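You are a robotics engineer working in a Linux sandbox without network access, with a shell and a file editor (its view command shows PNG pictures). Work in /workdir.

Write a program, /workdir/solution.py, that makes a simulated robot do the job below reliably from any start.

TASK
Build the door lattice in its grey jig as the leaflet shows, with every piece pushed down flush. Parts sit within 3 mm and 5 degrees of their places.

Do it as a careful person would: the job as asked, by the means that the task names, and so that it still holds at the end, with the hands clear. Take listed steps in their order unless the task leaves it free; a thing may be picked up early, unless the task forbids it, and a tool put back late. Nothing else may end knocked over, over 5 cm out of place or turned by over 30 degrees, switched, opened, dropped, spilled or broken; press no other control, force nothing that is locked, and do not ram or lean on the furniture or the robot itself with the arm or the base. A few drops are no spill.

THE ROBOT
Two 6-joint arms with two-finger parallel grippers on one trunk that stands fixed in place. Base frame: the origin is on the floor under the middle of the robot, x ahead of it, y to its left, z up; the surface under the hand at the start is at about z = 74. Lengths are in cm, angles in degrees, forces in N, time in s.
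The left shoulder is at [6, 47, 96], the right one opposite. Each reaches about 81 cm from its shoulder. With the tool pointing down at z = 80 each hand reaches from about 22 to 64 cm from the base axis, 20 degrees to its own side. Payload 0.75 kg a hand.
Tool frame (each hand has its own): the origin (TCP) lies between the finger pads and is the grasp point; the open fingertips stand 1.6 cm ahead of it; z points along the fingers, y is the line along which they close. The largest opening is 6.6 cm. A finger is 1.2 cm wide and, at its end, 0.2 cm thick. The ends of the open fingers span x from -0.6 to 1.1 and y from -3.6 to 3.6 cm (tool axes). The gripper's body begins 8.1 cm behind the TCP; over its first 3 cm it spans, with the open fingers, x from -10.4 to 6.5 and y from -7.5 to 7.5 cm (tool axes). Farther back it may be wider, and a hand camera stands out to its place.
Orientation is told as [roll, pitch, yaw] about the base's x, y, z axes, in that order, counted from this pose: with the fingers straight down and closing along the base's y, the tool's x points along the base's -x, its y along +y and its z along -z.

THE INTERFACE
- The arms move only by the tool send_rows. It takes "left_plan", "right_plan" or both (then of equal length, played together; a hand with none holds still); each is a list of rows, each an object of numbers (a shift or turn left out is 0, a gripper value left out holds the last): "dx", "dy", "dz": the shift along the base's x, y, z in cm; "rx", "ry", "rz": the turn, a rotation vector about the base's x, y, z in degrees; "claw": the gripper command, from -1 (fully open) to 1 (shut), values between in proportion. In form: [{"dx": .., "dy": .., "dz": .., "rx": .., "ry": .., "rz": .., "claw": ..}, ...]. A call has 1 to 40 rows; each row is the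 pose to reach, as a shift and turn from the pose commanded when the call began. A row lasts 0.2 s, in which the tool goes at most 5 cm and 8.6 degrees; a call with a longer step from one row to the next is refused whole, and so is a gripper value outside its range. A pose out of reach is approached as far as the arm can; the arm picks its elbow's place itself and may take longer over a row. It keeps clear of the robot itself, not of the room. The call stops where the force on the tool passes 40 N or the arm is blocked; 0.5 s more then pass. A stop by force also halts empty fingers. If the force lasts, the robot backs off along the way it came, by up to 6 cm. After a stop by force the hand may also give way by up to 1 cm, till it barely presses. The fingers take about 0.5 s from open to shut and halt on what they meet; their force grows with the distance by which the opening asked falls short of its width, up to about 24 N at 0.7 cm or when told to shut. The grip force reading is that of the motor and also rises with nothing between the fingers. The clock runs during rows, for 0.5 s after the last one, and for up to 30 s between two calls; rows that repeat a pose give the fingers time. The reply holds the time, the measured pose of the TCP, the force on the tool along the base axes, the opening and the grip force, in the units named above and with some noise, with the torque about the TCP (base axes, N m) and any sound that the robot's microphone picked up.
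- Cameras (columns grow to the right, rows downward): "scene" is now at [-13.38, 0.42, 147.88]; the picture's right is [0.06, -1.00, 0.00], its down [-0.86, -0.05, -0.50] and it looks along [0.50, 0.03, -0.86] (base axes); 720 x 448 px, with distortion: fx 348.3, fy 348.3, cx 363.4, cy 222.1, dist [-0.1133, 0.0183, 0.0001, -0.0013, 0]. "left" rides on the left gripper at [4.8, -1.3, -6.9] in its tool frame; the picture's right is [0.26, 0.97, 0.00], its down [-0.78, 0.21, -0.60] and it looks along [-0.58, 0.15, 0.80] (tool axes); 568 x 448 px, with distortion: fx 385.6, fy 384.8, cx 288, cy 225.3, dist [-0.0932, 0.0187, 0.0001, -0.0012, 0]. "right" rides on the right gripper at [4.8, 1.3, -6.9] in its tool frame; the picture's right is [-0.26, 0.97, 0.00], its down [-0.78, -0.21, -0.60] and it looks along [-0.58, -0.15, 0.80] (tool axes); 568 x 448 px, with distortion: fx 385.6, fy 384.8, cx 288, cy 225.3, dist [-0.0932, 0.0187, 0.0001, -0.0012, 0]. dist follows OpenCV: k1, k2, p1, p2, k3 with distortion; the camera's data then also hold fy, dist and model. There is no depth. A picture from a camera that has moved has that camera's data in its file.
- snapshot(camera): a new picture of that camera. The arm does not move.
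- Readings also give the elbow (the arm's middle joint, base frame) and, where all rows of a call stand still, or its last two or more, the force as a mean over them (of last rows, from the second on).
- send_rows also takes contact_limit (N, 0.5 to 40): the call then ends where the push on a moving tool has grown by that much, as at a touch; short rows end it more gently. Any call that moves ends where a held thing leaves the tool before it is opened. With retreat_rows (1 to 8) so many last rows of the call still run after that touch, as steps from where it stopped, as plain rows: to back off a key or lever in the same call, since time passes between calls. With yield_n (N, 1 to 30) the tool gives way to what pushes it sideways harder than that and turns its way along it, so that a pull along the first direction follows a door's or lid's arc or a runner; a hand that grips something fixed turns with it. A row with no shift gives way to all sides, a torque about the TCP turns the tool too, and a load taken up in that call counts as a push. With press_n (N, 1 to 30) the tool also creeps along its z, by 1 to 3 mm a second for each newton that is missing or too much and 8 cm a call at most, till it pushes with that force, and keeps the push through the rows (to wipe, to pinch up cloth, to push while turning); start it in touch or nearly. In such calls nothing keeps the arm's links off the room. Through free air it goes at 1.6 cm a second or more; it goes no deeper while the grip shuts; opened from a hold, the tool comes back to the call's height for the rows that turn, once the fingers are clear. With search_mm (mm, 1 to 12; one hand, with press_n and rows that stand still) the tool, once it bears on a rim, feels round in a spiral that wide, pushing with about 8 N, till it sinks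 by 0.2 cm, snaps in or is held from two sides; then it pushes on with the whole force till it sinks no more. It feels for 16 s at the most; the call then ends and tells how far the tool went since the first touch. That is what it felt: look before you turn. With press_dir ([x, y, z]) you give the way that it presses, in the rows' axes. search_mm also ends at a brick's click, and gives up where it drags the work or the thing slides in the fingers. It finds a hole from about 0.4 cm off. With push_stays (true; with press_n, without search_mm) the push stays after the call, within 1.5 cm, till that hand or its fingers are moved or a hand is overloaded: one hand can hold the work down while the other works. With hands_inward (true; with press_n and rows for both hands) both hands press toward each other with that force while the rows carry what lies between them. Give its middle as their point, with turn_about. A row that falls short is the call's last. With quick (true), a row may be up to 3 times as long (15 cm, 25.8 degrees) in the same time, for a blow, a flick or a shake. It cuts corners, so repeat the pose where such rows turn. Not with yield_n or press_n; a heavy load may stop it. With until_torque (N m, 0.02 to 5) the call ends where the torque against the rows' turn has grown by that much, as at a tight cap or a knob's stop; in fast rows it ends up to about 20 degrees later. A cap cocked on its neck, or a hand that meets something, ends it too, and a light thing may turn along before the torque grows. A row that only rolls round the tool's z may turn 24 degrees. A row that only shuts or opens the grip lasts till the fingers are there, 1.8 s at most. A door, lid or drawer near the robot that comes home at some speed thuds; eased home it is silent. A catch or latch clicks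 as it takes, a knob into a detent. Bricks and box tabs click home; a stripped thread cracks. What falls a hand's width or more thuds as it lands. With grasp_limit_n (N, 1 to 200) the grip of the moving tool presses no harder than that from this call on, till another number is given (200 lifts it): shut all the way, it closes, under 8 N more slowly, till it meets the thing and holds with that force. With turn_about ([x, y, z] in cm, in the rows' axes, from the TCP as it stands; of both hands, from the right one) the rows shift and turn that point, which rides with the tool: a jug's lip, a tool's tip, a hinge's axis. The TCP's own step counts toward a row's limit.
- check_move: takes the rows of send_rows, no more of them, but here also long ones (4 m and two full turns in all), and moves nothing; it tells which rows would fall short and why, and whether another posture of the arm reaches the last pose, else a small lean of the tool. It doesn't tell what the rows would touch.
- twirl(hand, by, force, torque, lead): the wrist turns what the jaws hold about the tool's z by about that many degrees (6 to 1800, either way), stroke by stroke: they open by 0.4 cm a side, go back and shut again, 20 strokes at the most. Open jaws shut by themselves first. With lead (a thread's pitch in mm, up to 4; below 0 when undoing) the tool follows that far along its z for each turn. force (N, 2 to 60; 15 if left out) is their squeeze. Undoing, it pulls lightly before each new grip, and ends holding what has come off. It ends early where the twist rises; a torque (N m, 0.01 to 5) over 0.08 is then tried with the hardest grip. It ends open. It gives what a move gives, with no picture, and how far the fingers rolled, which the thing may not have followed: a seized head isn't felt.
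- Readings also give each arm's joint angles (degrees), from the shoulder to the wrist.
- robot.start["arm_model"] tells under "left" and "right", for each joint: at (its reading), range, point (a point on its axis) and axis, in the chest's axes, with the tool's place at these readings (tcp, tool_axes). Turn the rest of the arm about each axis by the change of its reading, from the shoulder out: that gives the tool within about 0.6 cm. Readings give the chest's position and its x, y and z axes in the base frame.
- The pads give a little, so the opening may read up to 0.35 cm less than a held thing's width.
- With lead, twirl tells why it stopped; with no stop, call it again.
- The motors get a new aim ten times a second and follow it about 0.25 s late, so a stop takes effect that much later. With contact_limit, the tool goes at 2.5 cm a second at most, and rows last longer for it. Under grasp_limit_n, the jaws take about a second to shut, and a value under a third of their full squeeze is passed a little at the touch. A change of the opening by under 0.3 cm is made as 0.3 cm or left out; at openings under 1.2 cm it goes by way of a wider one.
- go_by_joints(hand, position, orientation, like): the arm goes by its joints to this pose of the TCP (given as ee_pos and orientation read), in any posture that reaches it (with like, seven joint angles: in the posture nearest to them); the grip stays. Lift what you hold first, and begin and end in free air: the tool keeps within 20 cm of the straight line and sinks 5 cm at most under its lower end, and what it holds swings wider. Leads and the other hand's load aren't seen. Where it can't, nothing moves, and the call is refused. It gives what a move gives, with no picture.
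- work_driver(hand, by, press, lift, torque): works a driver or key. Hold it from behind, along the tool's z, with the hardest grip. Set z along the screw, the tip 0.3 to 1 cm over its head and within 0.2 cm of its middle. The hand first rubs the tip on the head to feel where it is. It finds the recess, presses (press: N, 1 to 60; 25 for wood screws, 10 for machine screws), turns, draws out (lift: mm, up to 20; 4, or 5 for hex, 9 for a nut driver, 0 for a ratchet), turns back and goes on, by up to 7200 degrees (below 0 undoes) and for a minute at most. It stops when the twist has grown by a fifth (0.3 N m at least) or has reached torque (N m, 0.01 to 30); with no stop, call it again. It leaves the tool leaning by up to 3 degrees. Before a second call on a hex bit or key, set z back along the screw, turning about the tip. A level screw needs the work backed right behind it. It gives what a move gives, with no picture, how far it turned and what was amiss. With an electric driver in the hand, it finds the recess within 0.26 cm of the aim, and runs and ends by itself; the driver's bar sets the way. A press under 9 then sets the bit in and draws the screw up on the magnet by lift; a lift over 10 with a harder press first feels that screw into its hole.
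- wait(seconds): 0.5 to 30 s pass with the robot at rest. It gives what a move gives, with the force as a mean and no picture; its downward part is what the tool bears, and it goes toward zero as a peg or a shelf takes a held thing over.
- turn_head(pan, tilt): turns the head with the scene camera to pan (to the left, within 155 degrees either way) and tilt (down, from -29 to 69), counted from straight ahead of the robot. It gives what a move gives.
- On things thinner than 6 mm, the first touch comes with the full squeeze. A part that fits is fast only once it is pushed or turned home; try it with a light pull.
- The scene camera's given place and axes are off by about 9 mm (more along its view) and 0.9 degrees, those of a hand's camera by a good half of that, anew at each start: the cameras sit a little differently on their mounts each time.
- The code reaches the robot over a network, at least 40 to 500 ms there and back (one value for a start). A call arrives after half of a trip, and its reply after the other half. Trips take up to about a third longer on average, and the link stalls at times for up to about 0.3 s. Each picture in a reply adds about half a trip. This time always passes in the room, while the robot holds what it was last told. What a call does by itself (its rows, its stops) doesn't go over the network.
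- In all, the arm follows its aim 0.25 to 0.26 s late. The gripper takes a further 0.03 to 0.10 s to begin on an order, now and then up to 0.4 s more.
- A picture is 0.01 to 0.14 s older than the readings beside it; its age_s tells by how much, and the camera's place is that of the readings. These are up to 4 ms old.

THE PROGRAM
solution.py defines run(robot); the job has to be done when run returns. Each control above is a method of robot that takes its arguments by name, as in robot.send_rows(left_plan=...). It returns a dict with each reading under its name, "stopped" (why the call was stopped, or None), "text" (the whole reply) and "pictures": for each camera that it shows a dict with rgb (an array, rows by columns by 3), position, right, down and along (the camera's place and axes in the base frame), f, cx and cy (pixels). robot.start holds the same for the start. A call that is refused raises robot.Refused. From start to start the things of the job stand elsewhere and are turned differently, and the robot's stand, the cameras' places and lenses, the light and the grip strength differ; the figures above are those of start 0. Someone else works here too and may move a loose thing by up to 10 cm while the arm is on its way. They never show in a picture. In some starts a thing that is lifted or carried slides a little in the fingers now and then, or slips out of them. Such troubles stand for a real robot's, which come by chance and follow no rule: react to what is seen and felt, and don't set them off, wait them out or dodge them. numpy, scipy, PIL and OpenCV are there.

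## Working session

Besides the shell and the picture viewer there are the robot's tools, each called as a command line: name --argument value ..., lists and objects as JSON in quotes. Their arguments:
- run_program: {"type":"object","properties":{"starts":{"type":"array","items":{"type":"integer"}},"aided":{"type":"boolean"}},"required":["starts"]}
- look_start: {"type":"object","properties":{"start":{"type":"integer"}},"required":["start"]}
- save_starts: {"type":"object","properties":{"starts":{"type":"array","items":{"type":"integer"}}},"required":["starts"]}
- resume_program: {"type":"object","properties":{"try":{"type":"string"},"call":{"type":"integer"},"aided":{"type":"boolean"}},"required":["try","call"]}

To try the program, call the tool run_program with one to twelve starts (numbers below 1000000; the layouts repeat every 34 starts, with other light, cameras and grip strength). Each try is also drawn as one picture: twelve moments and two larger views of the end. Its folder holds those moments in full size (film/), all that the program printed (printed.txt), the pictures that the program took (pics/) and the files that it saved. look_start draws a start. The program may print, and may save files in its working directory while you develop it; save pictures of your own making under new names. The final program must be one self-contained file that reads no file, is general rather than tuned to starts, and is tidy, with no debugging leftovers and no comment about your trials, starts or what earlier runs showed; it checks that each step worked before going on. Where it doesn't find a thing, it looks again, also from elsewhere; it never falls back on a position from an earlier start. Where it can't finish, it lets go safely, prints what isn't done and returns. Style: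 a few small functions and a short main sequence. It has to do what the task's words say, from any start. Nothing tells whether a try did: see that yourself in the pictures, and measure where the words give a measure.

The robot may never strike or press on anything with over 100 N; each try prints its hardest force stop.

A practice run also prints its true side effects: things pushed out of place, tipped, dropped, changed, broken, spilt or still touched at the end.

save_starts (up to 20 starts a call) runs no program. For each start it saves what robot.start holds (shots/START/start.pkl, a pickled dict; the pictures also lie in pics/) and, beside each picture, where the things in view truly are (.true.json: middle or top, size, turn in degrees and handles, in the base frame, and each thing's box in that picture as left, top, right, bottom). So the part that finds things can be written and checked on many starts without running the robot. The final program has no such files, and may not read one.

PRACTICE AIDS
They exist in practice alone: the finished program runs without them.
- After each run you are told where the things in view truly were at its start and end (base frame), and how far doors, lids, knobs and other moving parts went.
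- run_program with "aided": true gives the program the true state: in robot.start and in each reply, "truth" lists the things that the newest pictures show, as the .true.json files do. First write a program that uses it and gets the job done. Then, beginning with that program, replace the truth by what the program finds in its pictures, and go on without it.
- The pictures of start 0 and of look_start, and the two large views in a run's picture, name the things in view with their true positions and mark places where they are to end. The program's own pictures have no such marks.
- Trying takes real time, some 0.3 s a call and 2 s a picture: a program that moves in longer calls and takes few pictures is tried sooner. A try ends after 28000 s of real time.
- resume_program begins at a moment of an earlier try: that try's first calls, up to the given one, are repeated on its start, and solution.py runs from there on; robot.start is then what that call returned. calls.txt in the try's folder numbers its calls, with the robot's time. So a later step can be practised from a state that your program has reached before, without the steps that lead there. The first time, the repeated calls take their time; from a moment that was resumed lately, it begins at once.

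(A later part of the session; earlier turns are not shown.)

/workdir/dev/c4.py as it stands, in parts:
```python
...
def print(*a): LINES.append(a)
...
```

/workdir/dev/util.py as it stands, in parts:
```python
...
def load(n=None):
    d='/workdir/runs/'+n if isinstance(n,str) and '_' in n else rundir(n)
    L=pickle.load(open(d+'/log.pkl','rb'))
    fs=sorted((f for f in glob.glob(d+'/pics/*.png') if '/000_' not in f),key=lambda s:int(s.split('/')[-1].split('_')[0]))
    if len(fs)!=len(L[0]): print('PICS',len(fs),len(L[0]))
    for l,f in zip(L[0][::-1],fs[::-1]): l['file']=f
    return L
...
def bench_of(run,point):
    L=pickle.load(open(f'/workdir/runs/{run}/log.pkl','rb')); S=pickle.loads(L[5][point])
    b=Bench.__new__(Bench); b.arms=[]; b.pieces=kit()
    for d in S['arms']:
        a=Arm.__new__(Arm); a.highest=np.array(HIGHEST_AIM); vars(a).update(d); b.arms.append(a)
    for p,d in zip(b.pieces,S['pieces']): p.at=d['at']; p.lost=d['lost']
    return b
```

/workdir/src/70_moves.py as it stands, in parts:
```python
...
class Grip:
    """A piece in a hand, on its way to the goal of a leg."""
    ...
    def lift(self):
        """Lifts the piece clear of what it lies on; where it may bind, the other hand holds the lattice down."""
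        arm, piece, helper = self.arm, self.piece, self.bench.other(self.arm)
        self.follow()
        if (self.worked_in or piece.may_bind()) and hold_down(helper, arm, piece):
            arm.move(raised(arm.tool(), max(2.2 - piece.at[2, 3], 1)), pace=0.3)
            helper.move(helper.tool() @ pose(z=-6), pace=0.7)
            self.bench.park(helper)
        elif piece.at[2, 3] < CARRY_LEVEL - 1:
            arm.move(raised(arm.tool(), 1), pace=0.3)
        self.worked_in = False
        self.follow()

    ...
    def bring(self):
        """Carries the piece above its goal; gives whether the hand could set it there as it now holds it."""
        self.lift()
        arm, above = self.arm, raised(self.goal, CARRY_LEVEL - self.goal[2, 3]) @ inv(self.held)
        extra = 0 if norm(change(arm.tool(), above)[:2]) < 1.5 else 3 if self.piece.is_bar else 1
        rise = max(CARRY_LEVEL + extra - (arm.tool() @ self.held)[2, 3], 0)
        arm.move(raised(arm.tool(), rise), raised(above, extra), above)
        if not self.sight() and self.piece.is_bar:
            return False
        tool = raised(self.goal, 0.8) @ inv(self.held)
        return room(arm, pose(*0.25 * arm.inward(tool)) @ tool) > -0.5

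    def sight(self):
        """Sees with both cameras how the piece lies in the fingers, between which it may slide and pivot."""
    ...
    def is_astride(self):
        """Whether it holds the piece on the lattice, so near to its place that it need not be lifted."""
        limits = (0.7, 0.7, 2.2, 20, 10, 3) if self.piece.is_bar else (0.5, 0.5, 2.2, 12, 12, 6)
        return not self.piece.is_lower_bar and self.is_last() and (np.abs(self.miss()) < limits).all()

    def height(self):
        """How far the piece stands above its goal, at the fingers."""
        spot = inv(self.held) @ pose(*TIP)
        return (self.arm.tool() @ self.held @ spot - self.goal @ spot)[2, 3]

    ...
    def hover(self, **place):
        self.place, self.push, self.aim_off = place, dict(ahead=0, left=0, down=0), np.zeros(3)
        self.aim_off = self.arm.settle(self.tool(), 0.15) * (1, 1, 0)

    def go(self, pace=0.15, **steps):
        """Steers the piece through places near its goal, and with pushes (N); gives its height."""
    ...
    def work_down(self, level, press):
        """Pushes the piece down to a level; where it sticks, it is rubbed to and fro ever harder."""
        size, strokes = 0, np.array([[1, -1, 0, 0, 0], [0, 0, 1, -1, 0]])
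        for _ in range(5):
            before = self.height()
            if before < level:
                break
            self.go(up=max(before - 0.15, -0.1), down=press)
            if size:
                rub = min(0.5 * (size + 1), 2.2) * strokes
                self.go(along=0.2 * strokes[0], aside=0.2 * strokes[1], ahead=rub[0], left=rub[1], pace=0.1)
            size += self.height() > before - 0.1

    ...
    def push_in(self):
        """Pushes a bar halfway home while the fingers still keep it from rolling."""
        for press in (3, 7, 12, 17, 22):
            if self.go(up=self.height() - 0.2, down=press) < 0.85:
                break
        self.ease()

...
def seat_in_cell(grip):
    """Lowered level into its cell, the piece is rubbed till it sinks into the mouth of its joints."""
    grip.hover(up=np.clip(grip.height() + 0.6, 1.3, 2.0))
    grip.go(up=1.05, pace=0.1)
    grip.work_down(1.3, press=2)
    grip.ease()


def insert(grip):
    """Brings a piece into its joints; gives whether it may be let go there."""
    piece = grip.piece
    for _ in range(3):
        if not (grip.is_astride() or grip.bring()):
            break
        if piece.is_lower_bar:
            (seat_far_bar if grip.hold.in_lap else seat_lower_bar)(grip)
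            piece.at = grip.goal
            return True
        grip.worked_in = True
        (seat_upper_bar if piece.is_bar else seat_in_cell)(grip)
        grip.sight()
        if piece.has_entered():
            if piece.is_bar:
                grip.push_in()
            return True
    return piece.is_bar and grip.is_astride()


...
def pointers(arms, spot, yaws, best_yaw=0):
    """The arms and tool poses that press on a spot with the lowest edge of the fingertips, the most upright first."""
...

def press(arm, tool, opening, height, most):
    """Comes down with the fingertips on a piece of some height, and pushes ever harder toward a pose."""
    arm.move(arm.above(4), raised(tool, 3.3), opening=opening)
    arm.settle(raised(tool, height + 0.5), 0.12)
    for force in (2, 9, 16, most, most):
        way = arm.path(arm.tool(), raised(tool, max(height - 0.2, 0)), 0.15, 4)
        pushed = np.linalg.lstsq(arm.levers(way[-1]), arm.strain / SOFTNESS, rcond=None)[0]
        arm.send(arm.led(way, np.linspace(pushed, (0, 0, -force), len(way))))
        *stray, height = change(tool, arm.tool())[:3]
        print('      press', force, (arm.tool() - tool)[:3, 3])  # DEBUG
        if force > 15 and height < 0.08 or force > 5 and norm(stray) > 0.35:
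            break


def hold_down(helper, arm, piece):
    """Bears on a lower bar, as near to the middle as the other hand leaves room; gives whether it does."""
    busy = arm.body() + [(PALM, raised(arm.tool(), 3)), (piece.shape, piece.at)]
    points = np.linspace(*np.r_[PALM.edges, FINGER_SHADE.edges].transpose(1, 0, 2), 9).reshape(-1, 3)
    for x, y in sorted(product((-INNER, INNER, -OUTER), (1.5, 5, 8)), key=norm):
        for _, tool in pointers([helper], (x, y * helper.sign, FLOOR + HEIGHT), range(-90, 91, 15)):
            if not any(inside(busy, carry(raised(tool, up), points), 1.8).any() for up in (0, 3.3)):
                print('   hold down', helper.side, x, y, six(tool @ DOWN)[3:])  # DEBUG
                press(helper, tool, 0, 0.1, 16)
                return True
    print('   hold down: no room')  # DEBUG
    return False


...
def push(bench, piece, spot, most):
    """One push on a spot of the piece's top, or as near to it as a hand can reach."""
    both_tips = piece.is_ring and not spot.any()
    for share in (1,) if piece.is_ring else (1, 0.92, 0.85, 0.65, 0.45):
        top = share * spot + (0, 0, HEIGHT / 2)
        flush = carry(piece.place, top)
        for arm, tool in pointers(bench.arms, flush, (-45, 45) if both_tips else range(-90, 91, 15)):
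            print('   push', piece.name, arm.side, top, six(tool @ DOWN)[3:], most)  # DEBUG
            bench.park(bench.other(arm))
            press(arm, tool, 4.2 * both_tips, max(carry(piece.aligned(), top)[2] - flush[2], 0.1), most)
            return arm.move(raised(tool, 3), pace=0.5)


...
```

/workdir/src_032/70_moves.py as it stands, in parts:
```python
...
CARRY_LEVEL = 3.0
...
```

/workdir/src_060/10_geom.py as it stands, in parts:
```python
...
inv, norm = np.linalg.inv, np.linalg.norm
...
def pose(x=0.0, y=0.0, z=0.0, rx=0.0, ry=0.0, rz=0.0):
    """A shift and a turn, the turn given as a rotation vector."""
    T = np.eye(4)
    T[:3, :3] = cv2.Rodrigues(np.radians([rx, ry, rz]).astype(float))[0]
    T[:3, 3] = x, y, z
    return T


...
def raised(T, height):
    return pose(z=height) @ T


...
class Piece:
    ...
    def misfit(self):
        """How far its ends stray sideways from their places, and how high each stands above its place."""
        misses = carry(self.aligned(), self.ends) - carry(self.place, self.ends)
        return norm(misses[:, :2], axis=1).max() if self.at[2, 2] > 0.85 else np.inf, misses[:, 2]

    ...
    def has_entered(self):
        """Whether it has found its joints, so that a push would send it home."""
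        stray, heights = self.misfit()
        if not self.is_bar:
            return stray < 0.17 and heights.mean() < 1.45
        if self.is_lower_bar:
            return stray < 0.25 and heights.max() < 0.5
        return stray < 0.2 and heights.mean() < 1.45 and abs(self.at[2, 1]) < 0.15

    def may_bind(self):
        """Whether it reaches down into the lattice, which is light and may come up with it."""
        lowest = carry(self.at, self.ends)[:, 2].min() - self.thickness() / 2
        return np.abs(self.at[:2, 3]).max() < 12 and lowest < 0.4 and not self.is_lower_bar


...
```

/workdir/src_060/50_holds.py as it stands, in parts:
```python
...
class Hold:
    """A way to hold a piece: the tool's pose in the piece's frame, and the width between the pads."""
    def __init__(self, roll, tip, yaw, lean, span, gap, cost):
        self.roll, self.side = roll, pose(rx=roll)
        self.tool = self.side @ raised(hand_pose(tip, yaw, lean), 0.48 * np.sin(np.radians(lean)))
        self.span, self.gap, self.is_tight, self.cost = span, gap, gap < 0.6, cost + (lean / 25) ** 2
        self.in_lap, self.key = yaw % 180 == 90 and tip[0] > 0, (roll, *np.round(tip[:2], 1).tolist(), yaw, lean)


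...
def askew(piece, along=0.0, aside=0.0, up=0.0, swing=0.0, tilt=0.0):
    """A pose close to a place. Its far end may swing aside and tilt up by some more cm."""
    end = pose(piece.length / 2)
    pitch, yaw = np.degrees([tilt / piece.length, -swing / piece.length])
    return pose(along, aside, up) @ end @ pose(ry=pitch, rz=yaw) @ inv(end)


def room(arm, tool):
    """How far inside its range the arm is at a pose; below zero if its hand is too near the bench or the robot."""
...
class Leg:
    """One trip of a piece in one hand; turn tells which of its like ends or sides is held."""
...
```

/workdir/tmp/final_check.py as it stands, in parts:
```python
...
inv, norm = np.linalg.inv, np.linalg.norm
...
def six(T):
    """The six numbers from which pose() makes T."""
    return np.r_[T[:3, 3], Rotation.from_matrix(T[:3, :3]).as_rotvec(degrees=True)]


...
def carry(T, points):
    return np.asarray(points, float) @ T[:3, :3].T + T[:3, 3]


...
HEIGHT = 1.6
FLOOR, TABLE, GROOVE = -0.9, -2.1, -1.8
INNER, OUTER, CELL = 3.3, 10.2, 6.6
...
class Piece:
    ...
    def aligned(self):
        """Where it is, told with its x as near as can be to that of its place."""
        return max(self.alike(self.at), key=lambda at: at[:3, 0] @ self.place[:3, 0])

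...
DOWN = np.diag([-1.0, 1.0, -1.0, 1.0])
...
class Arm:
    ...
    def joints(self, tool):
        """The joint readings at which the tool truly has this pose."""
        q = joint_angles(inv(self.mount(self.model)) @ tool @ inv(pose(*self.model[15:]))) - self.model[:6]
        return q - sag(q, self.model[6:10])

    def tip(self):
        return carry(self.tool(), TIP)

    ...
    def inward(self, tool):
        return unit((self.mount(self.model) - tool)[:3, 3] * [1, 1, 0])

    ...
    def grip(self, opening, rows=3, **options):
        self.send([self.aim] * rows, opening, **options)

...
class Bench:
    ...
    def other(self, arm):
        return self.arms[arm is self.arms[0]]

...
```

```bash
cd /workdir && grep -n 'strip 5' runs/061_start146/dbg.txt | head -20; awk '/^strip 5 left/{c++} c>=1' runs/061_start146/dbg.txt | head -90 | cut -c1-200
```

```text
863:strip 5 right (0, 0.0, 0.0, 180, 10) [-20.    0.   -1.3] 8.2
865:    measure strip 5 0.92 [ 0.03  0.   -0.   -0.01  0.04  0.1 ] [  4.33 -17.6   -1.    -0.01   0.04   0.1 ]
870:POINT strip 5 held 1178
873:    sight strip 5 0.86 [ 0.1   0.01 -0.01  0.21 -0.32  0.18] [-19.98  -0.04   2.89   0.27   0.46 -90.  ]
877:strip 5 left (0, 2.7, 0.0, 180, 30) [ 6.6  6.6 -0.1] 3.9
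879:    measure strip 5 0.99 [-0.07  0.02 -0.    0.02  0.01 -0.17] [-19.98   0.07  -1.3    0.02  -0.01 -90.17]
885:POINT strip 5 held+ 1199
888:    sight strip 5 0.88 [-0.05 -0.02 -0.01 -0.04 -0.86  0.07] [  7.11   7.02   2.76  -0.75  -0.46 134.67]
905:    sight strip 5 0.92 [ 0.08 -0.   -0.1  -0.05 -6.39 -0.03] [  6.53   6.66   1.37  -7.     2.49 134.4 ]
924:    sight strip 5 0.95 [-0.05  0.06 -0.03 -0.37 -5.08 -0.25] [-20.18  -0.     3.14  -6.19   1.94 134.88]
928:strip 5 left (0, 2.7, 0.0, 180, 30) [ 6.6  6.6 -0.1] 4.5
930:    measure strip 5 1.0 [-0.17 -0.17 -0.    0.09 -0.01  0.38] [-19.76   0.    -1.3    0.05   0.1  135.38]
934:POINT strip 5 held++ 1262
937:    sight strip 5 0.79 [-0.06 -0.01 -0.01 -0.03 -0.43  0.17] [  6.63   7.04   2.66  -0.21  -0.04 135.07]
956:    sight strip 5 0.71 [-0.03  0.01 -0.08 -0.04 -8.34 -0.18] [  6.4    6.61   2.16 -10.05   3.86 134.99]
965:    sight strip 5 0.69 [ 0.01  0.02 -0.07 -0.05 -2.57  0.03] [  5.73   7.44   3.34  -3.96   1.02 135.18]
968:strip 5: the left arm was stopped
971:    measure strip 5 0.24 [-0.62 -0.13 -0.6   1.31  9.78  7.36] [-19.35  -0.42  -1.5  -11.17   6.51 141.8 ]
975:    seek strip 5 -19.9 -0.1 0.99 [-23.27  -9.38   1.04  -0.08   1.87 -27.47]
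978:    seek strip 5 -23.3 -9.4 0.99 [-21.56  -8.45  -0.1   -0.05   6.77   0.4 ]
strip 5 left (0, 2.7, 0.0, 180, 30) [ 6.6  6.6 -0.1] 3.9
    look left [-0.   -0.   -0.01  0.06  0.04  0.06]
    measure strip 5 0.99 [-0.07  0.02 -0.    0.02  0.01 -0.17] [-19.98   0.07  -1.3    0.02  -0.01 -90.17]
      # 101 call 1193
      settle [ 0.11  0.12 -0.13]
      settle [ 0.11  0.15 -0.07]
      settle [-0.07  0.12 -0.14]
      gripped 0.39 [-0.4  -0.35 -0.06  0.18 -0.36 -0.42]
POINT strip 5 held+ 1199
    look right [ 0.06 -0.07 -0.03 -0.11 -0.1  -0.05]
    look left [-0.05  0.03  0.03  0.17  0.08  0.08]
    sight strip 5 0.88 [-0.05 -0.02 -0.01 -0.04 -0.86  0.07] [  7.11   7.02   2.76  -0.75  -0.46 134.67]
      # 102 call 1206
      settle [ 0.03  0.17 -0.28]
      settle [ 0.27 -0.07  0.05]
      settle [ 0.18  0.02 -0.25]
      settle [-0.    0.11 -0.18]
      go up=1.05 -> [-0.02  0.01  1.46 -0.25 -0.41 -0.48] 1.48
      go up=1.33 down=2 -> [-0.02  0.02  1.46 -0.34 -0.41 -0.53] 1.48
      go up=1.33 down=2 -> [-0.02  0.03  1.46 -0.34 -0.41 -0.54] 1.48
      go along=[ 0.2 -0.2  0.   0.   0. ] aside=[ 0.   0.   0.2 -0.2  0. ] ahead=[ 1. -1.  0.  0.  0.] left=[ 0.  0.  1. -1.  0.] -> [-0.05 -0.    1.29 -0.34 -0.41 -0.53] 1.31
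      go up=1.16 down=2 -> [-0.05 -0.02  1.25 -0.17 -0.3  -0.41] 1.27
      go along=[ 0.2 -0.2  0.   0.   0. ] aside=[ 0.   0.   0.2 -0.2  0. ] ahead=[ 1. -1.  0.  0.  0.] left=[ 0.  0.  1. -1.  0.] -> [-0.03 -0.    1.32 -0.41 -0.62 -0.42] 1.36
      go up=1.21 down=2 -> [-0.04  0.    1.29 -0.41 -0.62 -0.42] 1.33
      go along=[ 0.2 -0.2  0.   0.   0. ] aside=[ 0.   0.   0.2 -0.2  0. ] ahead=[ 1.5 -1.5  0.   0.   0. ] left=[ 0.   0.   1.5 -1.5  0. ] -> [-0.02 -0.04  1.05 -0.33 -0.61 -0.54] 1.08
      go up=0.98 ahead=0 left=0 down=0 -> [-0.04 -0.04  1.04 -0.34 -0.51 -0.53] 1.07
    look right [ 0.09 -0.06 -0.05 -0.01 -0.06 -0.1 ]
    look left [-0.05 -0.01 -0.02  0.05  0.02 -0.04]
    sight strip 5 0.92 [ 0.08 -0.   -0.1  -0.05 -6.39 -0.03] [  6.53   6.66   1.37  -7.     2.49 134.4 ]
      # 103 call 1223
      settle [-0.26  0.15  0.4 ]
      settle [-0.28  0.16  0.45]
      settle [-0.29  0.18  0.41]
      settle [-0.34  0.44  0.26]
      go up=1.05 -> [ 0.65 -0.06  2.   -0.51  1.15 -0.02] 1.94
      go up=1.79 down=2 -> [ 0.57  0.04  2.81 -0.2   0.79 -0.52] 2.77
      go up=2.62 down=2 -> [ 0.54  0.12  3.58 -0.44  0.37 -0.6 ] 3.56
   SAYS 1231 left hand out of reach, approached as far as the arm can: row 3 (row 3: joint 2 at its end (1 is at the shoulder); short by 0.6 cm and 1.0 degrees)
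   hold down right -3.3 1.5 [  3.93 -14.65  29.83]
      settle [0.09 0.2  0.25]
      settle [-0.13 -0.05 -0.14]
      settle [-0.03 -0.15 -0.12]
      settle [-0.03 -0.13 -0.13]
      press 2 [ 0.29 -0.12  0.13]
      press 9 [ 0.35 -0.15  0.02]
    look right [-0.01  0.04 -0.02  0.07 -0.1  -0.03]
    look left [ 0.    0.02 -0.   -0.03  0.01  0.02]
    sight strip 5 0.95 [-0.05  0.06 -0.03 -0.37 -5.08 -0.25] [-20.18  -0.     3.14  -6.19   1.94 134.88]
      # 104 call 1249
      settle [-0.   -0.   -0.13]
      go up=-0.15 -> [-0.06 -0.12  0.09 -0.06  0.14  0.24] 0.08
strip 5 left (0, 2.7, 0.0, 180, 30) [ 6.6  6.6 -0.1] 4.5
    look left [ 0.02  0.02 -0.08  0.11 -0.   -0.  ]
    measure strip 5 1.0 [-0.17 -0.17 -0.    0.09 -0.01  0.38] [-19.76   0.    -1.3    0.05   0.1  135.38]
      # 105 call 1258
      settle [ 0.06 -0.02  0.07]
      gripped 0.39 [-0.19 -0.07 -0.19  0.09  0.01 -0.3 ]
POINT strip 5 held++ 1262
    look right [-0.09 -0.02  0.01 -0.06  0.06  0.04]
    look left [-0.01 -0.02  0.03  0.13 -0.04  0.12]
    sight strip 5 0.79 [-0.06 -0.01 -0.01 -0.03 -0.43  0.17] [  6.63   7.04   2.66  -0.21  -0.04 135.07]
      # 106 call 1269
      settle [0.2  0.1  0.54]
      settle [ 0.24 -0.09  0.52]
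      settle [ 0.21 -0.01  0.18]
      settle [ 0.17 -0.02  0.01]
      go up=1.05 -> [ 0.11  0.07  1.67 -0.05  0.71  0.25] 1.64
      go up=1.49 down=2 -> [ 0.2   0.12  1.64 -0.02  0.22  0.1 ] 1.63
      go up=1.48 down=2 -> [ 0.31  0.1   1.62 -0.01  0.11  0.31] 1.62
      go along=[ 0.2 -0.2  0.   0.   0. ] aside=[ 0.   0.   0.2 -0.2  0. ] ahead=[ 1. -1.  0.  0.  0.] left=[ 0.  0.  1. -1.  0.] -> [ 0.33  0.09  1.6  -0.11  0.2   0.38] 1.59
      go up=1.44 down=2 -> [ 0.3   0.11  1.6  -0.01  0.03 -0.01] 1.6
      go along=[ 0.2 -0.2  0.   0.   0. ] aside=[ 0.   0.   0.2 -0.2  0. ] ahead=[ 1.5 -1.5  0.   0.   0. ] left=[ 0.   0.   1.5 -1.5  0. ] -> [ 0.29  0.11  1.55 -0.09  0.01  0.24] 1.55
      go up=1.4 down=2 -> [ 0.29  0.13  1.55 -0.01  0.11  0.31] 1.55
      go along=[ 0.2 -0.2  0.   0.   0. ] aside=[ 0.   0.   0.2 -0.2  0. ] ahead=[ 2. -2.  0.  0.  0.] left=[ 0.  0.  2. -2.  0.] -> [ 0.3   0.14  1.51 -0.02  0.13  0.01] 1.5
      go up=1.35 down=2 -> [ 0.3   0.1   1.51 -0.27  0.09  0.26] 1.5
      go along=[ 0.2 -0.2  0.   0.   0. ] aside=[ 0.   0.   0.2 -0.2  0. ] ahead=[ 2.2 -2.2  0.   0.   0. ] left=[ 0.   0.   2.2 -2.2  0. ] -> [ 0.39  0.08  1.51 -0.27 -0.09  0.05] 1.51
      go up=1.41 ahead=0 left=0 down=0 -> [ 0.16  0.11  1.73 -0.27  0.11  0.02] 1.73
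    look right [-0.05 -0.01 -0.01  0.    0.07  0.02]
    look left [-0.04 -0.02  0.    0.01 -0.01 -0.03]
    sight strip 5 0.71 [-0.03  0.01 -0.08 -0.04 -8.34 -0.18] [  6.4    6.61   2.16 -10.05   3.86 134.99]
      # 107 call 1288
   hold down right -3.3 1.5 [  5.24 -19.54  29.69]
      settle [-0.02 -0.09  0.06]
      press 2 [0.25 0.09 0.15]
      press 9 [0.29 0.05 0.03]
      press 16 [ 0.17 -0.17  0.06]
    look right [-0.04 -0.01 -0.03 -0.16 -0.03  0.16]
    look left [ 0.02  0.04  0.04 -0.06  0.08 -0.02]
    sight strip 5 0.69 [ 0.01  0.02 -0.07 -0.05 -2.57  0.03] [  5.73   7.44   3.34  -3.96   1.02 135.18]
      # 108 call 1302
```

```bash
cd /workdir && awk '/^strip 1 right/{c++} c>=1' runs/061_start147/dbg.txt | head -70 | cut -c1-200; cat dev/hook.py | head -120; cat dev/util.py
```

```text
strip 1 right (0, 2.7, 0.0, 180, 47) [ 6.6  6.6 -0.1] 9.5
    look right [ 0.    0.   -0.04  0.1  -0.08 -0.02]
    measure strip 1 0.95 [-0.    0.01  0.    0.   -0.06 -0.1 ] [ -7.7  -17.59  -1.     0.    -0.06  -0.1 ]
      # 60 call 671
      settle [0.06 0.03 0.04]
      gripped 0.4 [ 0.18 -0.23 -0.02  0.25  0.46 -0.16]
POINT strip 1 held 675
    look left [-0.05  0.03  0.08  0.01  0.1   0.16]
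    look right [-0.01 -0.08  0.06 -0.16  0.03 -0.26]
    sight strip 1 0.86 [-0.07  0.02 -0.05 -0.03 -1.23 -0.09] [   6.64    6.67    3.13    1.78    0.22 -134.88]
      # 61 call 682
      settle [ 0.08 -0.03  0.07]
      go up=1.05 -> [-0.1  -0.01  1.49  0.03 -0.06  0.06] 1.49
      go up=1.34 down=2 -> [ 0.04 -0.01  1.18 -0.02 -0.17  0.21] 1.19
      go up=1.09 ahead=0 left=0 down=0 -> [-0.09 -0.05  1.22  0.02  0.24  0.05] 1.21
    look left [-0.03  0.05  0.03 -0.05  0.11  0.03]
    look right [-0.01 -0.01  0.04 -0.02 -0.03  0.01]
    sight strip 1 0.88 [-0.01  0.01 -0.12  0.19 -3.19 -0.11] [   6.63    6.69    1.27    4.01    1.43 -135.05]
      # 62 call 690
    look left [-0.01  0.03  0.05 -0.04  0.05  0.02]
    look right [-0.04 -0.08  0.02 -0.06 -0.04 -0.01]
    measure strip 1 0.98 [ 0.03 -0.04  0.8  -4.63 -9.27 -0.01] [  6.65   6.59   0.7   -0.75 -10.6   44.86]
      # 63 call 698
   push strip 1 left [2.2 0.  0.8] [-11.51 -42.97 -28.5 ] 26
      settle [ 0.24 -0.13  0.65]
      settle [-0.12  0.15 -0.59]
      settle [-0.09 -0.14 -0.01]
      settle [-0.    0.16 -0.11]
      press 2 [-0.01  0.09  0.91]
      press 9 [0.04 0.03 0.91]
      press 16 [0.01 0.04 0.86]
      press 26 [-0.09  0.14  0.69]
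      press 26 [-0.19  0.17  0.59]
    look left [-0.05 -0.03  0.06 -0.15  0.19  0.1 ]
    look right [-0.02  0.04  0.06  0.16  0.    0.  ]
    measure strip 1 0.81 [  0.05  -0.27   0.64   4.55 -11.06  -2.18] [ 6.83  6.44  0.54  8.63 -8.68 42.65]
      # 64 call 716
strip 1 left (0, 2.2, -0.3, -90, 44) [ 6.6  6.6 -0.1] 15.2
    look left [ 0.01 -0.13 -0.03 -0.2   0.08  0.06]
    measure strip 1 0.46 [ 0.02  0.05  0.01  0.04 -0.06 -0.46] [ 6.8   6.49  0.56  8.73 -8.68 42.19]
      # 65 call 720
    look left [-0.05 -0.05  0.04 -0.18  0.15  0.13]
    look right [-0.03  0.03  0.04  0.11 -0.04 -0.02]
    measure strip 1 0.8 [ -0.     0.03   1.45   7.04 -11.01   0.45] [ 6.8   6.46  0.55 10.79 -7.9  42.62]
      # 66 call 726
strip 1 left (0, 2.2, -0.3, -90, 47) [ 6.6  6.6 -0.1] 15.2
    look left [ 0.03 -0.14 -0.05 -0.2   0.1   0.08]
    measure strip 1 0.51 [ 0.01  0.05  0.01  0.01 -0.04 -0.1 ] [ 6.78  6.51  0.56 10.82 -7.92 42.51]
      # 67 call 730
      settle [-0.11  0.02 -0.04]
    thread strip 1 0.65 [-0.01 -0.01 -0.01  2.15 -0.52  0.51] [ 6.78  6.49  0.55 13.03 -7.67 43.14]
      # 68 call 734
      settle [ 0.18 -0.04  0.29]
      settle [-0.04 -0.01 -0.08]
      threaded [ 0.5   0.09  0.26 -0.31  0.24 -0.26] 4.39
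      gripped 0.0 [-0.07 -0.32 -0.02  0.17  0.01 -0.13]
strip 1: strip 1 is not in the fingers
    look left [ 0.01 -0.01  0.12 -0.    0.05 -0.07]
    look right [ 0.04  0.04  0.    0.09 -0.11 -0.07]
    measure bar 1 0.93 [ 0.   -0.    0.    0.57 -0.    0.  ] [10.19 -0.03 -0.13  0.21  0.17 90.01]
      # 69 call 747
    measure bar 2 0.99 [-0.    0.03  0.08 -1.31 -0.11  0.  ] [ 3.27 -0.02 -0.05 -1.21 -1.47 89.98]
      # 70 call 747
    measure bar 3 0.98 [-0.02  0.01 -0.03  0.08  0.09  0.05] [-3.31 -0.02 -0.13 -0.    0.13 90.05]
      # 71 call 747
    measure bar 4 0.97 [-0.02  0.03  0.05  4.61 -0.06  0.09] [-10.23  -0.02  -0.05   3.66   3.57  90.04]
      # 72 call 747
    measure bar 5 0.97 [ 0.02 -0.    0.05  1.75 -0.2   0.08] [ 0.02 10.2   0.07  1.75 -0.2   0.08]
      # 73 call 747
    measure bar 6 0.96 [ 0.03 -0.02 -0.    1.45  0.04 -0.06] [ 0.03  3.28 -0.09  1.45  0.04 -0.06]


import pickle, time, base64, zlib
LOG, MOV, KEEP, SEEN, POINTS = [], [], {}, [], {}
say, DBG = print, []
def print(*a): DBG.append(' '.join(map(str, a)))
class Spy:
    n = 0
    def __init__(s, robot): s.robot, s.start, s.Refused = robot, robot.start, robot.Refused
    def __getattr__(s, name):
        def call(**kw):
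            r = getattr(s.robot, name)(**kw); Spy.n += 1
            if name == 'snapshot': pic = r['pictures'][kw['camera']]; LOG.append(dict(cam=kw['camera'], pic={k: v for k, v in pic.items() if k != 'rgb'}, n=Spy.n, key=pic['rgb'][::40, ::40].tobytes()))
            else: MOV.append(dict(name=name, n=Spy.n, r={k: v for k, v in r.items() if k.endswith(('pos', 'force', 'width', 'clock'))}))
            if r.get('stopped'): print('   STOP', Spy.n, r['stopped'])
            t = r.get('text', '')
            for line in t.split('\n'):
                if line.strip() and not line.strip().startswith(('left_', 'right_', 'left joints', 'right joints', 'stopped in', 'stops so far', 'clock', 'chest', 'head')) and name != 'snapshot': print('   SAYS', Spy.n, line[:200])
            return r
        return call
np.set_printoptions(precision=2, suppress=True, linewidth=220)
def flat(things): return [(vars(s), at) for s, at in things]
def keep(name, views, things):
    print('      #', len(SEEN), 'call', Spy.n)
    SEEN.append(dict(name=name, n=Spy.n, things=flat(things), views=[dict(i=[k for k, l in enumerate(LOG) if l['key'] == v.rgb[::40, ::40].tobytes()][-1], at=v.at, shades=flat(v.shades)) for v in views]))
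def checkpoint(name, bench, grip=None):
    while name in POINTS: name += '+'
    POINTS[name] = pickle.dumps(dict(n=Spy.n, grip=grip and dict(piece=bench.pieces.index(grip.piece), arm=bench.arms.index(grip.arm), hold=vars(grip.hold), goal=grip.goal, held=grip.held), arms=[{k: v for k, v in vars(a).items() if k != 'robot'} for a in bench.arms],
                                     pieces=[dict(at=p.at, lost=p.lost) for p in bench.pieces]))
    print('POINT', name, Spy.n)
def restore(robot):
    if STATE is None: return None
    S = pickle.loads(zlib.decompress(base64.b64decode(min(STATE, key=lambda s: norm(np.r_[robot.start['left_ee_pos'], robot.start['right_ee_pos']] - s[0]))[1]))); Spy.n = S['n']
    b = Bench.__new__(Bench); b.robot = robot; b.arms = []; b.pieces = []
    for d in S['arms']:
        a = Arm.__new__(Arm); a.strain = np.zeros(6); a.stopped = False; a.highest = np.array(HIGHEST_AIM); a.posture = list(robot.start[d['side'] + '_joint angles']); vars(a).update(d); a.robot = robot; b.arms.append(a)
    b.pieces = kit()
    for p, d in zip(b.pieces, S['pieces']): p.at = d['at']; p.lost = d.get('lost', False)
    if S.get('grip'):
        d = S['grip']; h = Hold.__new__(Hold); vars(h).update(d['hold'])
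        b.grip = Grip(b, b.pieces[d['piece']], Leg(0, b.arms[d['arm']], h, np.eye(4), d['goal'])); b.grip.held = d['held']
    return b
job = run
def run(robot):
    try: main(Spy(robot))
    except Exception:
        import traceback; print('CRASH', traceback.format_exc()); say(DBG[-1][-900:])
    finally: open('dbg.txt', 'w').write('\n'.join(DBG)); pickle.dump((LOG, MOV, KEEP, robot.start, SEEN, POINTS), open('log.pkl', 'wb'))
import glob,pickle,sys,time
for f in sorted(glob.glob('/workdir/src/[1-8]*.py')): exec(compile(open(f).read(),f,'exec'))
sys.path.insert(0,'/workdir/dev')
from mont import mont, plot
np.set_printoptions(precision=2,suppress=True,linewidth=220)
def rundir(n=None):
    return sorted(glob.glob('/workdir/runs/*_*'),key=lambda s:int(s.split('/')[-1].split('_')[0]))[-1] if n in (None,'-') else glob.glob(f'/workdir/runs/{int(n):03d}_*')[0]
def overlay(view,things,wanted=None,scale=2,flip=True,reach=2,text='',dots=True):
    o=Outline(view,things,wanted,4).match(reach); im=cv2.resize(view.rgb[:,:,::-1],None,fx=scale,fy=scale,interpolation=cv2.INTER_CUBIC)
    for p,h,w in zip(o.uv if dots else [],o.hits(),o.weight):
        cv2.circle(im,tuple(np.round(((p+.5)*scale-.5)*8).astype(int)),8,(255,0,0) if w==0 else (0,200,0) if h else (0,0,255),-1,cv2.LINE_AA,3)
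    im=np.ascontiguousarray(im[::-1,::-1]) if flip else im
    cv2.putText(im,text,(5,25),0,0.7,(0,255,255),2); return im
def unflat(L):
    out=[]
    for d,at in L:
        s=Shape.__new__(Shape); vars(s).update(d); out.append((s,at))
    return out
def load(n=None):
    d='/workdir/runs/'+n if isinstance(n,str) and '_' in n else rundir(n)
    L=pickle.load(open(d+'/log.pkl','rb'))
    fs=sorted((f for f in glob.glob(d+'/pics/*.png') if '/000_' not in f),key=lambda s:int(s.split('/')[-1].split('_')[0]))
    if len(fs)!=len(L[0]): print('PICS',len(fs),len(L[0]))
    for l,f in zip(L[0][::-1],fs[::-1]): l['file']=f
    return L
def picture(l):
    return l['pic'] if 'rgb' in l['pic'] else dict(l['pic'],rgb=cv2.imread(l['file'])[:,:,::-1].copy())
def seen_views(LOG,S):
    vs=[]
    for w in S['views']:
        v=View(picture(LOG[w['i']])); v.at=w['at']; v.shades=unflat(w['shades']); vs.append(v)
    return vs,unflat(S['things'])
def keep(*a): pass
def bench_of(run,point):
    L=pickle.load(open(f'/workdir/runs/{run}/log.pkl','rb')); S=pickle.loads(L[5][point])
    b=Bench.__new__(Bench); b.arms=[]; b.pieces=kit()
    for d in S['arms']:
        a=Arm.__new__(Arm); a.highest=np.array(HIGHEST_AIM); vars(a).update(d); b.arms.append(a)
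    for p,d in zip(b.pieces,S['pieces']): p.at=d['at']; p.lost=d['lost']
    return b
```

```bash
cd /workdir && rm -rf src_061 && cp -r src src_061 && python3 - <<'EOF'
import re
def sub(f, a, b):
    s=open(f).read(); assert s.count(a)==1,(f,a,s.count(a)); open(f,'w').write(s.replace(a,b))
G,H,M='src/10_geom.py','src/50_holds.py','src/70_moves.py'
sub(G,'''        if not self.is_bar:
            return stray < 0.17 and heights.mean() < 1.45
''','''        if not self.is_bar:
            return stray < 0.17 and heights.mean() < 1.45 or not self.laps_up and stray < 0.2 and heights.min() < 1.25
''')
sub(G,'''    def may_bind(self):''','''    def may_topple(self):
        """Whether it is a lower strip with one end still on top of its corner, so that nothing holds the other."""
        return self.kind == 'strip' and self.laps_up and self.misfit()[1].max() > 1.53

    def may_bind(self):''')
sub(H,'''        self.in_lap, self.key = yaw % 180 == 90 and tip[0] > 0, (roll, *np.round(tip[:2], 1).tolist(), yaw, lean)
''','''        self.in_lap, self.by_end = (tip[0] > 0 and yaw % 180 == turn for turn in (90, 0))
        self.key = roll, *np.round(tip[:2], 1).tolist(), yaw, lean
''')
sub(M,'''        if not self.sight() and self.piece.is_bar:
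            return False
        tool = raised(self.goal, 0.8) @ inv(self.held)
        return room(arm, pose(*0.25 * arm.inward(tool)) @ tool) > -0.5
''','''        return (self.sight() or not self.piece.is_bar) and self.reaches()

    def reaches(self, dip=0.0):
        """Whether the hand, as it now holds the piece, could set it at its goal with the far end dipped so much."""
        tool = raised(self.goal @ askew(self.piece, tilt=-dip), 0.8) @ inv(self.held)
        return room(self.arm, pose(*0.25 * self.arm.inward(tool)) @ tool) > -0.5
''')
sub(M,'''"""Carries the piece above its goal; gives whether the hand could set it there as it now holds it."""''','''"""Carries the piece above its goal; gives whether the hand can set it there."""''')
sub(M,'''            self.go(up=max(before - 0.15, -0.1), down=press)
            if size:
''','''            if self.go(up=max(before - 0.15, -0.1), down=press) > level and size:
''')
sub(M,'''    """Lowered level into its cell, the piece is rubbed till it sinks into the mouth of its joints."""
    grip.hover(up=np.clip(grip.height() + 0.6, 1.3, 2.0))
    grip.go(up=1.05, pace=0.1)
''','''    """The piece is rubbed till it sinks into the mouth of its joints; held by one end, it dips the other in first."""
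    dip = next((dip for dip in (0.3, 0.2, 0.1) if grip.hold.by_end and grip.reaches(dip + 0.2)), 0)
    back = 0.1 * grip.hold.by_end
    grip.hover(along=back, up=np.clip(grip.height() + 0.6, 1.3, 2.0 + dip), tilt=-dip)
    grip.go(along=[back, 0], up=[min(grip.height(), 1.6), 1.05], pace=0.1)
''')
sub(M,'''        if not (grip.is_astride() or grip.bring()):''','''        if not (grip.is_astride() and grip.reaches() or grip.bring()):''')
sub(M,'''        if piece.has_entered():
            if piece.is_bar:
                grip.push_in()
            return True
    return piece.is_bar and grip.is_astride()''','''        if piece.has_entered() and not piece.may_topple():
            if piece.is_bar:
                grip.push_in()
            return True
    return grip.is_astride() and (piece.is_bar or piece.has_entered())''')
EOF
cat > tmp/dip.py <<'EOF'
exec(open('/workdir/dev/util.py').read())
for d in sorted(glob.glob('/workdir/runs/061_*')):
    L=pickle.load(open(d+'/log.pkl','rb')); run=d.split('/')[-1]; out=[]
    for pt,raw in L[5].items():
        if not (pt.startswith('strip') and 'held' in pt): continue
        S=pickle.loads(raw); g=S['grip']; b=bench_of(run,pt)
        if abs(g['goal'][0,3])>10 or g['hold']['in_lap'] or g['hold']['key'][1]==0 or pt[6] not in '156': continue
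        h=Hold.__new__(Hold); vars(h).update(g['hold']); p=b.pieces[g['piece']]; arm=b.arms[g['arm']]
        gr=Grip(b,p,Leg(0,arm,h,np.eye(4),g['goal'])); gr.held=g['held']
        len_=max([x for x in np.arange(-0.5,1.5,0.1) if gr.reaches(x)],default=-9)
        strict=max([x for x in np.arange(-0.5,1.5,0.1) if room(arm,raised(gr.goal@askew(p,tilt=-x),1.2)@inv(gr.held))>0],default=-9)
        out.append(f'{pt[6]} l{h.key[-1]} {len_:.1f}/{strict:.1f}')
    print(run,out)
EOF
python3 tmp/dip.py
```

```text
061_start116 ['1 l44 0.6/0.4', '5 l30 0.7/0.6', '5 l30 0.5/0.3', '6 l20 0.6/0.5']
061_start136 ['1 l47 0.8/0.7', '5 l30 0.7/0.6', '6 l25 0.9/0.7']
061_start141 ['1 l44 0.6/0.4', '5 l30 0.5/0.3']
061_start142 ['1 l47 0.3/0.1', '5 l30 0.5/0.4', '6 l25 0.5/0.4']
061_start145 ['1 l47 0.6/0.5', '5 l30 0.8/0.6', '6 l25 0.7/0.5']
061_start146 ['1 l44 0.6/0.4', '5 l30 0.6/0.5', '5 l30 0.6/0.5']
061_start147 ['1 l47 0.4/0.3']
061_start148 ['1 l47 0.9/0.7', '5 l30 0.7/0.6', '6 l25 0.8/0.7']
061_start149 ['1 l47 0.8/0.6', '5 l30 0.8/0.7', '6 l25 0.9/0.8']
061_start150 ['1 l44 0.6/0.5', '5 l30 0.5/0.4', '6 l20 0.5/0.4']
061_start151 ['1 l47 0.6/0.4', '5 l30 0.7/0.6', '6 l25 0.7/0.6']
061_start152 ['1 l47 1.0/0.9', '5 l30 0.7/0.6', '6 l20 0.5/0.4']
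```

```bash
cd /workdir && for f in runs/05[3-9]_*/dbg.txt runs/06*/dbg.txt; do awk -v f=$(echo $f | cut -d/ -f2) '/^(bar|strip|ring) [0-9] (left|right)/{p=$1" "$2" "$3} /^    sight/{s=$0; sub(/.*\] \[/,"[",s)} /hold down/{h=1; printf "%s %s | %s | %s ::", f, p, s, $0} h&&/press/{printf " %s", $0; next} h&&/look|gripped/{h=0; printf "\n"}' $f; done | sed 's/  */ /g' | cut -c1-250
```

```text
055_start73 strip 2 right | [ 6.79 -6.61 1.16 -0.67 -0.99 135.29] | hold down left -3.3 1.5 [-28.71 -37.42 -71.06] :: press 2 [0.09 0.04 0.09] press 9 [0.11 0.01 0.07] press 16 [0.01 0.06 0.1 ] press 16 [0.04 0.04 0.07]
055_start73 strip 2 right | [ 6.78 -6.43 1.11 -0.95 -1.83 135.62] | hold down left -3.3 1.5 [-28.71 -37.42 -71.06] :: press 2 [ 0.06 -0.05 0.1 ] press 9 [ 0.09 -0.04 0.08] press 16 [0.04 0.03 0.11] press 16 [0.03 0.04 0.08] press 16 [0.04 0.05 0.08]
055_start73 strip 2 right | [ 6.77 -6.41 1.02 -1.98 -4.42 135.36] | hold down left -3.3 1.5 [-28.71 -37.42 -71.06] :: press 2 [-0.12 0.02 0.09] press 9 [ 0.05 -0.08 0.08] press 16 [ 0.01 -0.02 0.09] press 16 [ 0.02 -0.03 0.08]
061_start116 strip 5 left | [ 6.73 6.38 1.35 -3.35 1.07 134.85] | hold down right -3.3 1.5 [ 3.27 -24.86 14.76] :: press 2 [-0.02 0.01 0.03] press 9 [ 0.01 0.05 -0.02] press 16 [-0. 0.04 -0.01]
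061_start142 strip 8 right | [ -6.56 -6.64 1.24 -1.12 -2.25 -44.55] | hold down left -3.3 8 [ -7.85 -18.96 -44.53] :: press 2 [0.03 0.02 0.03] press 9 [0.05 0.02 0. ] press 16 [-0.01 0.07 0. ]
061_start142 ring 4 right | [ -6.52 0.04 1.24 3.35 -2.24 -45.21] | hold down left 3.3 8 [-28.71 -37.42 -71.06] :: press 2 [0.11 0.05 0.08] press 9 [0.13 0.04 0.05] press 16 [0.13 0.04 0.05]
061_start146 strip 5 left | [ 6.53 6.66 1.37 -7. 2.49 134.4 ] | hold down right -3.3 1.5 [ 3.93 -14.65 29.83] :: press 2 [ 0.29 -0.12 0.13] press 9 [ 0.35 -0.15 0.02]
061_start146 strip 5 left | [ 6.4 6.61 2.16 -10.05 3.86 134.99] | hold down right -3.3 1.5 [ 5.24 -19.54 29.69] :: press 2 [0.25 0.09 0.15] press 9 [0.29 0.05 0.03] press 16 [ 0.17 -0.17 0.06]
```

```bash
cd /workdir && python3 - <<'EOF'
def sub(f, a, b):
    s=open(f).read(); assert s.count(a)==1,(f,a,s.count(a)); open(f,'w').write(s.replace(a,b))
M='src/70_moves.py'
sub(M,'''max(2.2 - piece.at[2, 3], 1)), pace=0.3)''','''max(CARRY_LEVEL - piece.at[2, 3], 1.5)), pace=0.3)''')
sub(M,'''def press(arm, tool, opening, height, most):''','''def press(arm, tool, opening, height, forces):''')
sub(M,'''    for force in (2, 9, 16, most, most):''','''    for force in forces:''')
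sub(M,'''    """Bears on a lower bar, as near to the middle as the other hand leaves room; gives whether it does."""''',
'''    """Bears on a lower bar, as near to the piece as the other hand leaves room; gives whether it does."""''')
sub(M,'''    for x, y in sorted(product((-INNER, INNER, -OUTER), (1.5, 5, 8)), key=norm):
        for _, tool in pointers([helper], (x, y * helper.sign, FLOOR + HEIGHT), range(-90, 91, 15)):
''','''    spots = product((-INNER, INNER, -OUTER), helper.sign * np.array([-1.5, 1.5, 5, 8]), [FLOOR + HEIGHT])
    for spot in sorted(spots, key=lambda spot: norm(spot - piece.at[:3, 3])):
        for _, tool in pointers([helper], spot, range(-90, 91, 15)):
''')
sub(M,'''helper.side, x, y, six(tool @ DOWN)[3:])  # DEBUG
                press(helper, tool, 0, 0.1, 16)''','''helper.side, spot, six(tool @ DOWN)[3:])  # DEBUG
                press(helper, tool, 0, 0.1, (2, 9, 22))''')
sub(M,'''            press(arm, tool, 4.2 * both_tips, max(carry(piece.aligned(), top)[2] - flush[2], 0.1), most)
''','''            height = max(carry(piece.aligned(), top)[2] - flush[2], 0.1)
            press(arm, tool, 4.2 * both_tips, height, (2, 9, 16, most, most))
''')
EOF
cat > tmp/hd.py <<'EOF'
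exec(open('/workdir/dev/util.py').read())
def press(*a): pass
for run in ('061_start148','061_start149','061_start141'):
    L=pickle.load(open(f'/workdir/runs/{run}/log.pkl','rb'))
    for pt,raw in L[5].items():
        if 'held' not in pt: continue
        S=pickle.loads(raw); g=S['grip']; b=bench_of(run,pt)
        if abs(g['goal'][0,3])>10 or g['piece']<4: continue
        p=b.pieces[g['piece']]; arm=b.arms[g['arm']]; p.at=raised(g['goal'],1.3); arm.q=arm.joints(p.at@inv(g['held']))
        print(run,pt,arm.side,g['hold']['key'],end=' '); t=time.time(); hold_down(b.other(arm),arm,p); 
        if time.time()-t>3: print('   slow',time.time()-t)
EOF
python3 tmp/hd.py
```

```text
061_start148 bar 5 held left (0, 0, 0, 180, 20)    hold down right (-3.3, np.float64(-1.5), 0.7000000000000001) [ 31.3  -31.3   85.99]
061_start148 bar 6 held left (0, 6.7, 0.0, 180, 20)    hold down right (3.3, np.float64(-5.0), 0.7000000000000001) [ 26.11 -34.03  71.75]
061_start148 bar 7 held+ right (0, 5.2, 0.0, 180, 10)    hold down left (-3.3, np.float64(8.0), 0.7000000000000001) [-26.11 -34.03 -71.75]
061_start148 bar 8 held+ right (0, 0, 0, 0, 10)    hold down left (-3.3, np.float64(1.5), 0.7000000000000001) [-26.11 -34.03 -71.75]
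061_start148 strip 1 held right (0, 2.7, 0.0, 180, 47)    hold down left (-3.3, np.float64(8.0), 0.7000000000000001) [-34.4  -34.4  -85.15]
061_start148 strip 2 held right (0, 2.2, -0.4, -90, 30)    hold down left (3.3, np.float64(1.5), 0.7000000000000001) [-17.26 -41.67 -42.72]
061_start148 strip 3 held+ left (0, 1.0, 0.0, 180, 10)    hold down right (-10.2, np.float64(-1.5), 0.7000000000000001) [ 34.4  -34.4   85.15]
061_start148 strip 4 held right (0, 1.0, 0.0, 180, 0)    hold down left (-3.3, np.float64(5.0), 0.7000000000000001) [-28.71 -37.42 -71.06]
061_start148 strip 5 held+ left (0, 2.7, 0.0, 180, 30)    hold down right (3.3, np.float64(1.5), 0.7000000000000001) [ 20.91 -36.22  57.45]
061_start148 strip 6 held right (0, 1.4, 0.0, 180, 25)    hold down left (3.3, np.float64(1.5), 0.7000000000000001) [-17.26 -41.67 -42.72]
061_start148 strip 7 held right (0, 0.0, 0.0, 0, 25)    hold down: no room
061_start148 strip 8 held right (0, 0.0, 0.0, 0, 0)    hold down left (-10.2, np.float64(1.5), 0.7000000000000001) [-28.71 -37.42 -71.06]
061_start148 ring 1 held right (0, 0, 0, 90, 41)    hold down left (3.3, np.float64(8.0), 0.7000000000000001) [-13.74 -33.16 -43.56]
061_start148 ring 2 held right (0, 0, 0, 90, 38)    hold down: no room
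061_start148 ring 3 held right (0, 0, 0, 90, 20)    hold down left (-3.3, np.float64(1.5), 0.7000000000000001) [-26.11 -34.03 -71.75]
061_start148 ring 4 held right (0, 0, 0, 90, 10)    hold down: no room
061_start149 bar 5 held left (0, 0, 0, 180, 20)    hold down right (-3.3, np.float64(-1.5), 0.7000000000000001) [ 31.3  -31.3   85.99]
061_start149 bar 6 held left (0, 6.7, 0.0, 180, 20)    hold down right (3.3, np.float64(-5.0), 0.7000000000000001) [ 26.11 -34.03  71.75]
061_start149 bar 7 held+ right (0, 5.2, 0.0, 180, 10)    hold down left (3.3, np.float64(5.0), 0.7000000000000001) [-28.71 -37.42 -71.06]
061_start149 bar 8 held+ right (0, 0, 0, 0, 10)    hold down left (-3.3, np.float64(1.5), 0.7000000000000001) [-26.11 -34.03 -71.75]
061_start149 strip 1 held right (0, 2.7, 0.0, 180, 47)    hold down left (-3.3, np.float64(8.0), 0.7000000000000001) [-34.4  -34.4  -85.15]
061_start149 strip 2 held right (0, 2.2, -0.4, -90, 25)    hold down left (3.3, np.float64(1.5), 0.7000000000000001) [-22.99 -39.83 -56.91]
061_start149 strip 3 held+ left (0, 1.0, 0.0, 180, 10)    hold down right (-10.2, np.float64(-1.5), 0.7000000000000001) [ 34.4  -34.4   85.15]
061_start149 strip 4 held right (0, 1.0, 0.0, 180, 0)    hold down left (-3.3, np.float64(5.0), 0.7000000000000001) [-28.71 -37.42 -71.06]
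061_start149 strip 5 held+ left (0, 2.7, 0.0, 180, 30)    hold down right (3.3, np.float64(1.5), 0.7000000000000001) [ 20.91 -36.22  57.45]
061_start149 strip 6 held right (0, 1.4, 0.0, 180, 25)    hold down left (3.3, np.float64(1.5), 0.7000000000000001) [-17.26 -41.67 -42.72]
061_start149 strip 7 held right (0, 0.0, 0.0, 0, 25)    hold down: no room
061_start149 strip 8 held right (0, 0.0, 0.0, 0, 0)    hold down left (-10.2, np.float64(1.5), 0.7000000000000001) [-28.71 -37.42 -71.06]
061_start149 ring 1 held right (0, 0, 0, -90, 41)    hold down left (3.3, np.float64(8.0), 0.7000000000000001) [-13.74 -33.16 -43.56]
061_start149 ring 2 held right (0, 0, 0, 90, 38)    hold down: no room
061_start149 ring 3 held right (0, 0, 0, 90, 25)    hold down left (-3.3, np.float64(1.5), 0.7000000000000001) [-18.3  -31.7  -58.05]
061_start149 ring 4 held right (0, 0, 0, 90, 10)    hold down: no room
061_start141 bar 5 held left (0, 5.2, 0.0, 180, 10)    hold down right (3.3, np.float64(1.5), 0.7000000000000001) [ 28.71 -37.42  71.06]
061_start141 bar 6 held left (0, 8.0, 0.0, 180, 20)    hold down right (3.3, np.float64(-1.5), 0.7000000000000001) [ 26.11 -34.03  71.75]
061_start141 bar 7 held+ right (0, 5.2, 0.0, 180, 10)    hold down left (-3.3, np.float64(8.0), 0.7000000000000001) [-26.11 -34.03 -71.75]
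061_start141 bar 8 held+ right (0, 0, 0, 0, 10)    hold down left (-3.3, np.float64(1.5), 0.7000000000000001) [-26.11 -34.03 -71.75]
061_start141 strip 1 held right (0, 2.7, 0.0, 180, 44)    hold down left (-10.2, np.float64(8.0), 0.7000000000000001) [  0. -35.   0.]
061_start141 strip 2 held right (0, 2.2, -0.4, -90, 25)    hold down left (3.3, np.float64(5.0), 0.7000000000000001) [-10.47 -39.07 -28.76]
061_start141 strip 3 held+ left (0, 1.0, 0.0, 180, 10)    hold down right (-10.2, np.float64(-1.5), 0.7000000000000001) [ 34.4  -34.4   85.15]
061_start141 strip 4 held right (0, 1.0, 0.0, 180, 0)    hold down left (-3.3, np.float64(5.0), 0.7000000000000001) [-28.71 -37.42 -71.06]
061_start141 strip 5 held+ left (0, 2.7, 0.0, 180, 30)    hold down right (3.3, np.float64(1.5), 0.7000000000000001) [ 20.91 -36.22  57.45]
061_start141 strip 6 held right (0, 0.0, 0.0, 0, 25)    hold down left (3.3, np.float64(1.5), 0.7000000000000001) [-17.26 -41.67 -42.72]
061_start141 strip 7 held right (0, 1.4, 0.0, 180, 20)    hold down: no room
061_start141 strip 8 held right (0, 0.0, 0.0, 0, 0)    hold down left (-10.2, np.float64(1.5), 0.7000000000000001) [-28.71 -37.42 -71.06]
061_start141 ring 1 held right (0, 0, 0, 90, 38)    hold down left (3.3, np.float64(8.0), 0.7000000000000001) [-13.74 -33.16 -43.56]
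061_start141 ring 2 held right (0, 0, 0, 90, 38)    hold down: no room
061_start141 ring 3 held+ right (0, 0, 0, -90, 10)    hold down left (-10.2, np.float64(-1.5), 0.7000000000000001) [ -5.76 -43.74 -14.25]
061_start141 ring 4 held right (0, 0, 0, 90, 10)    hold down: no room
```

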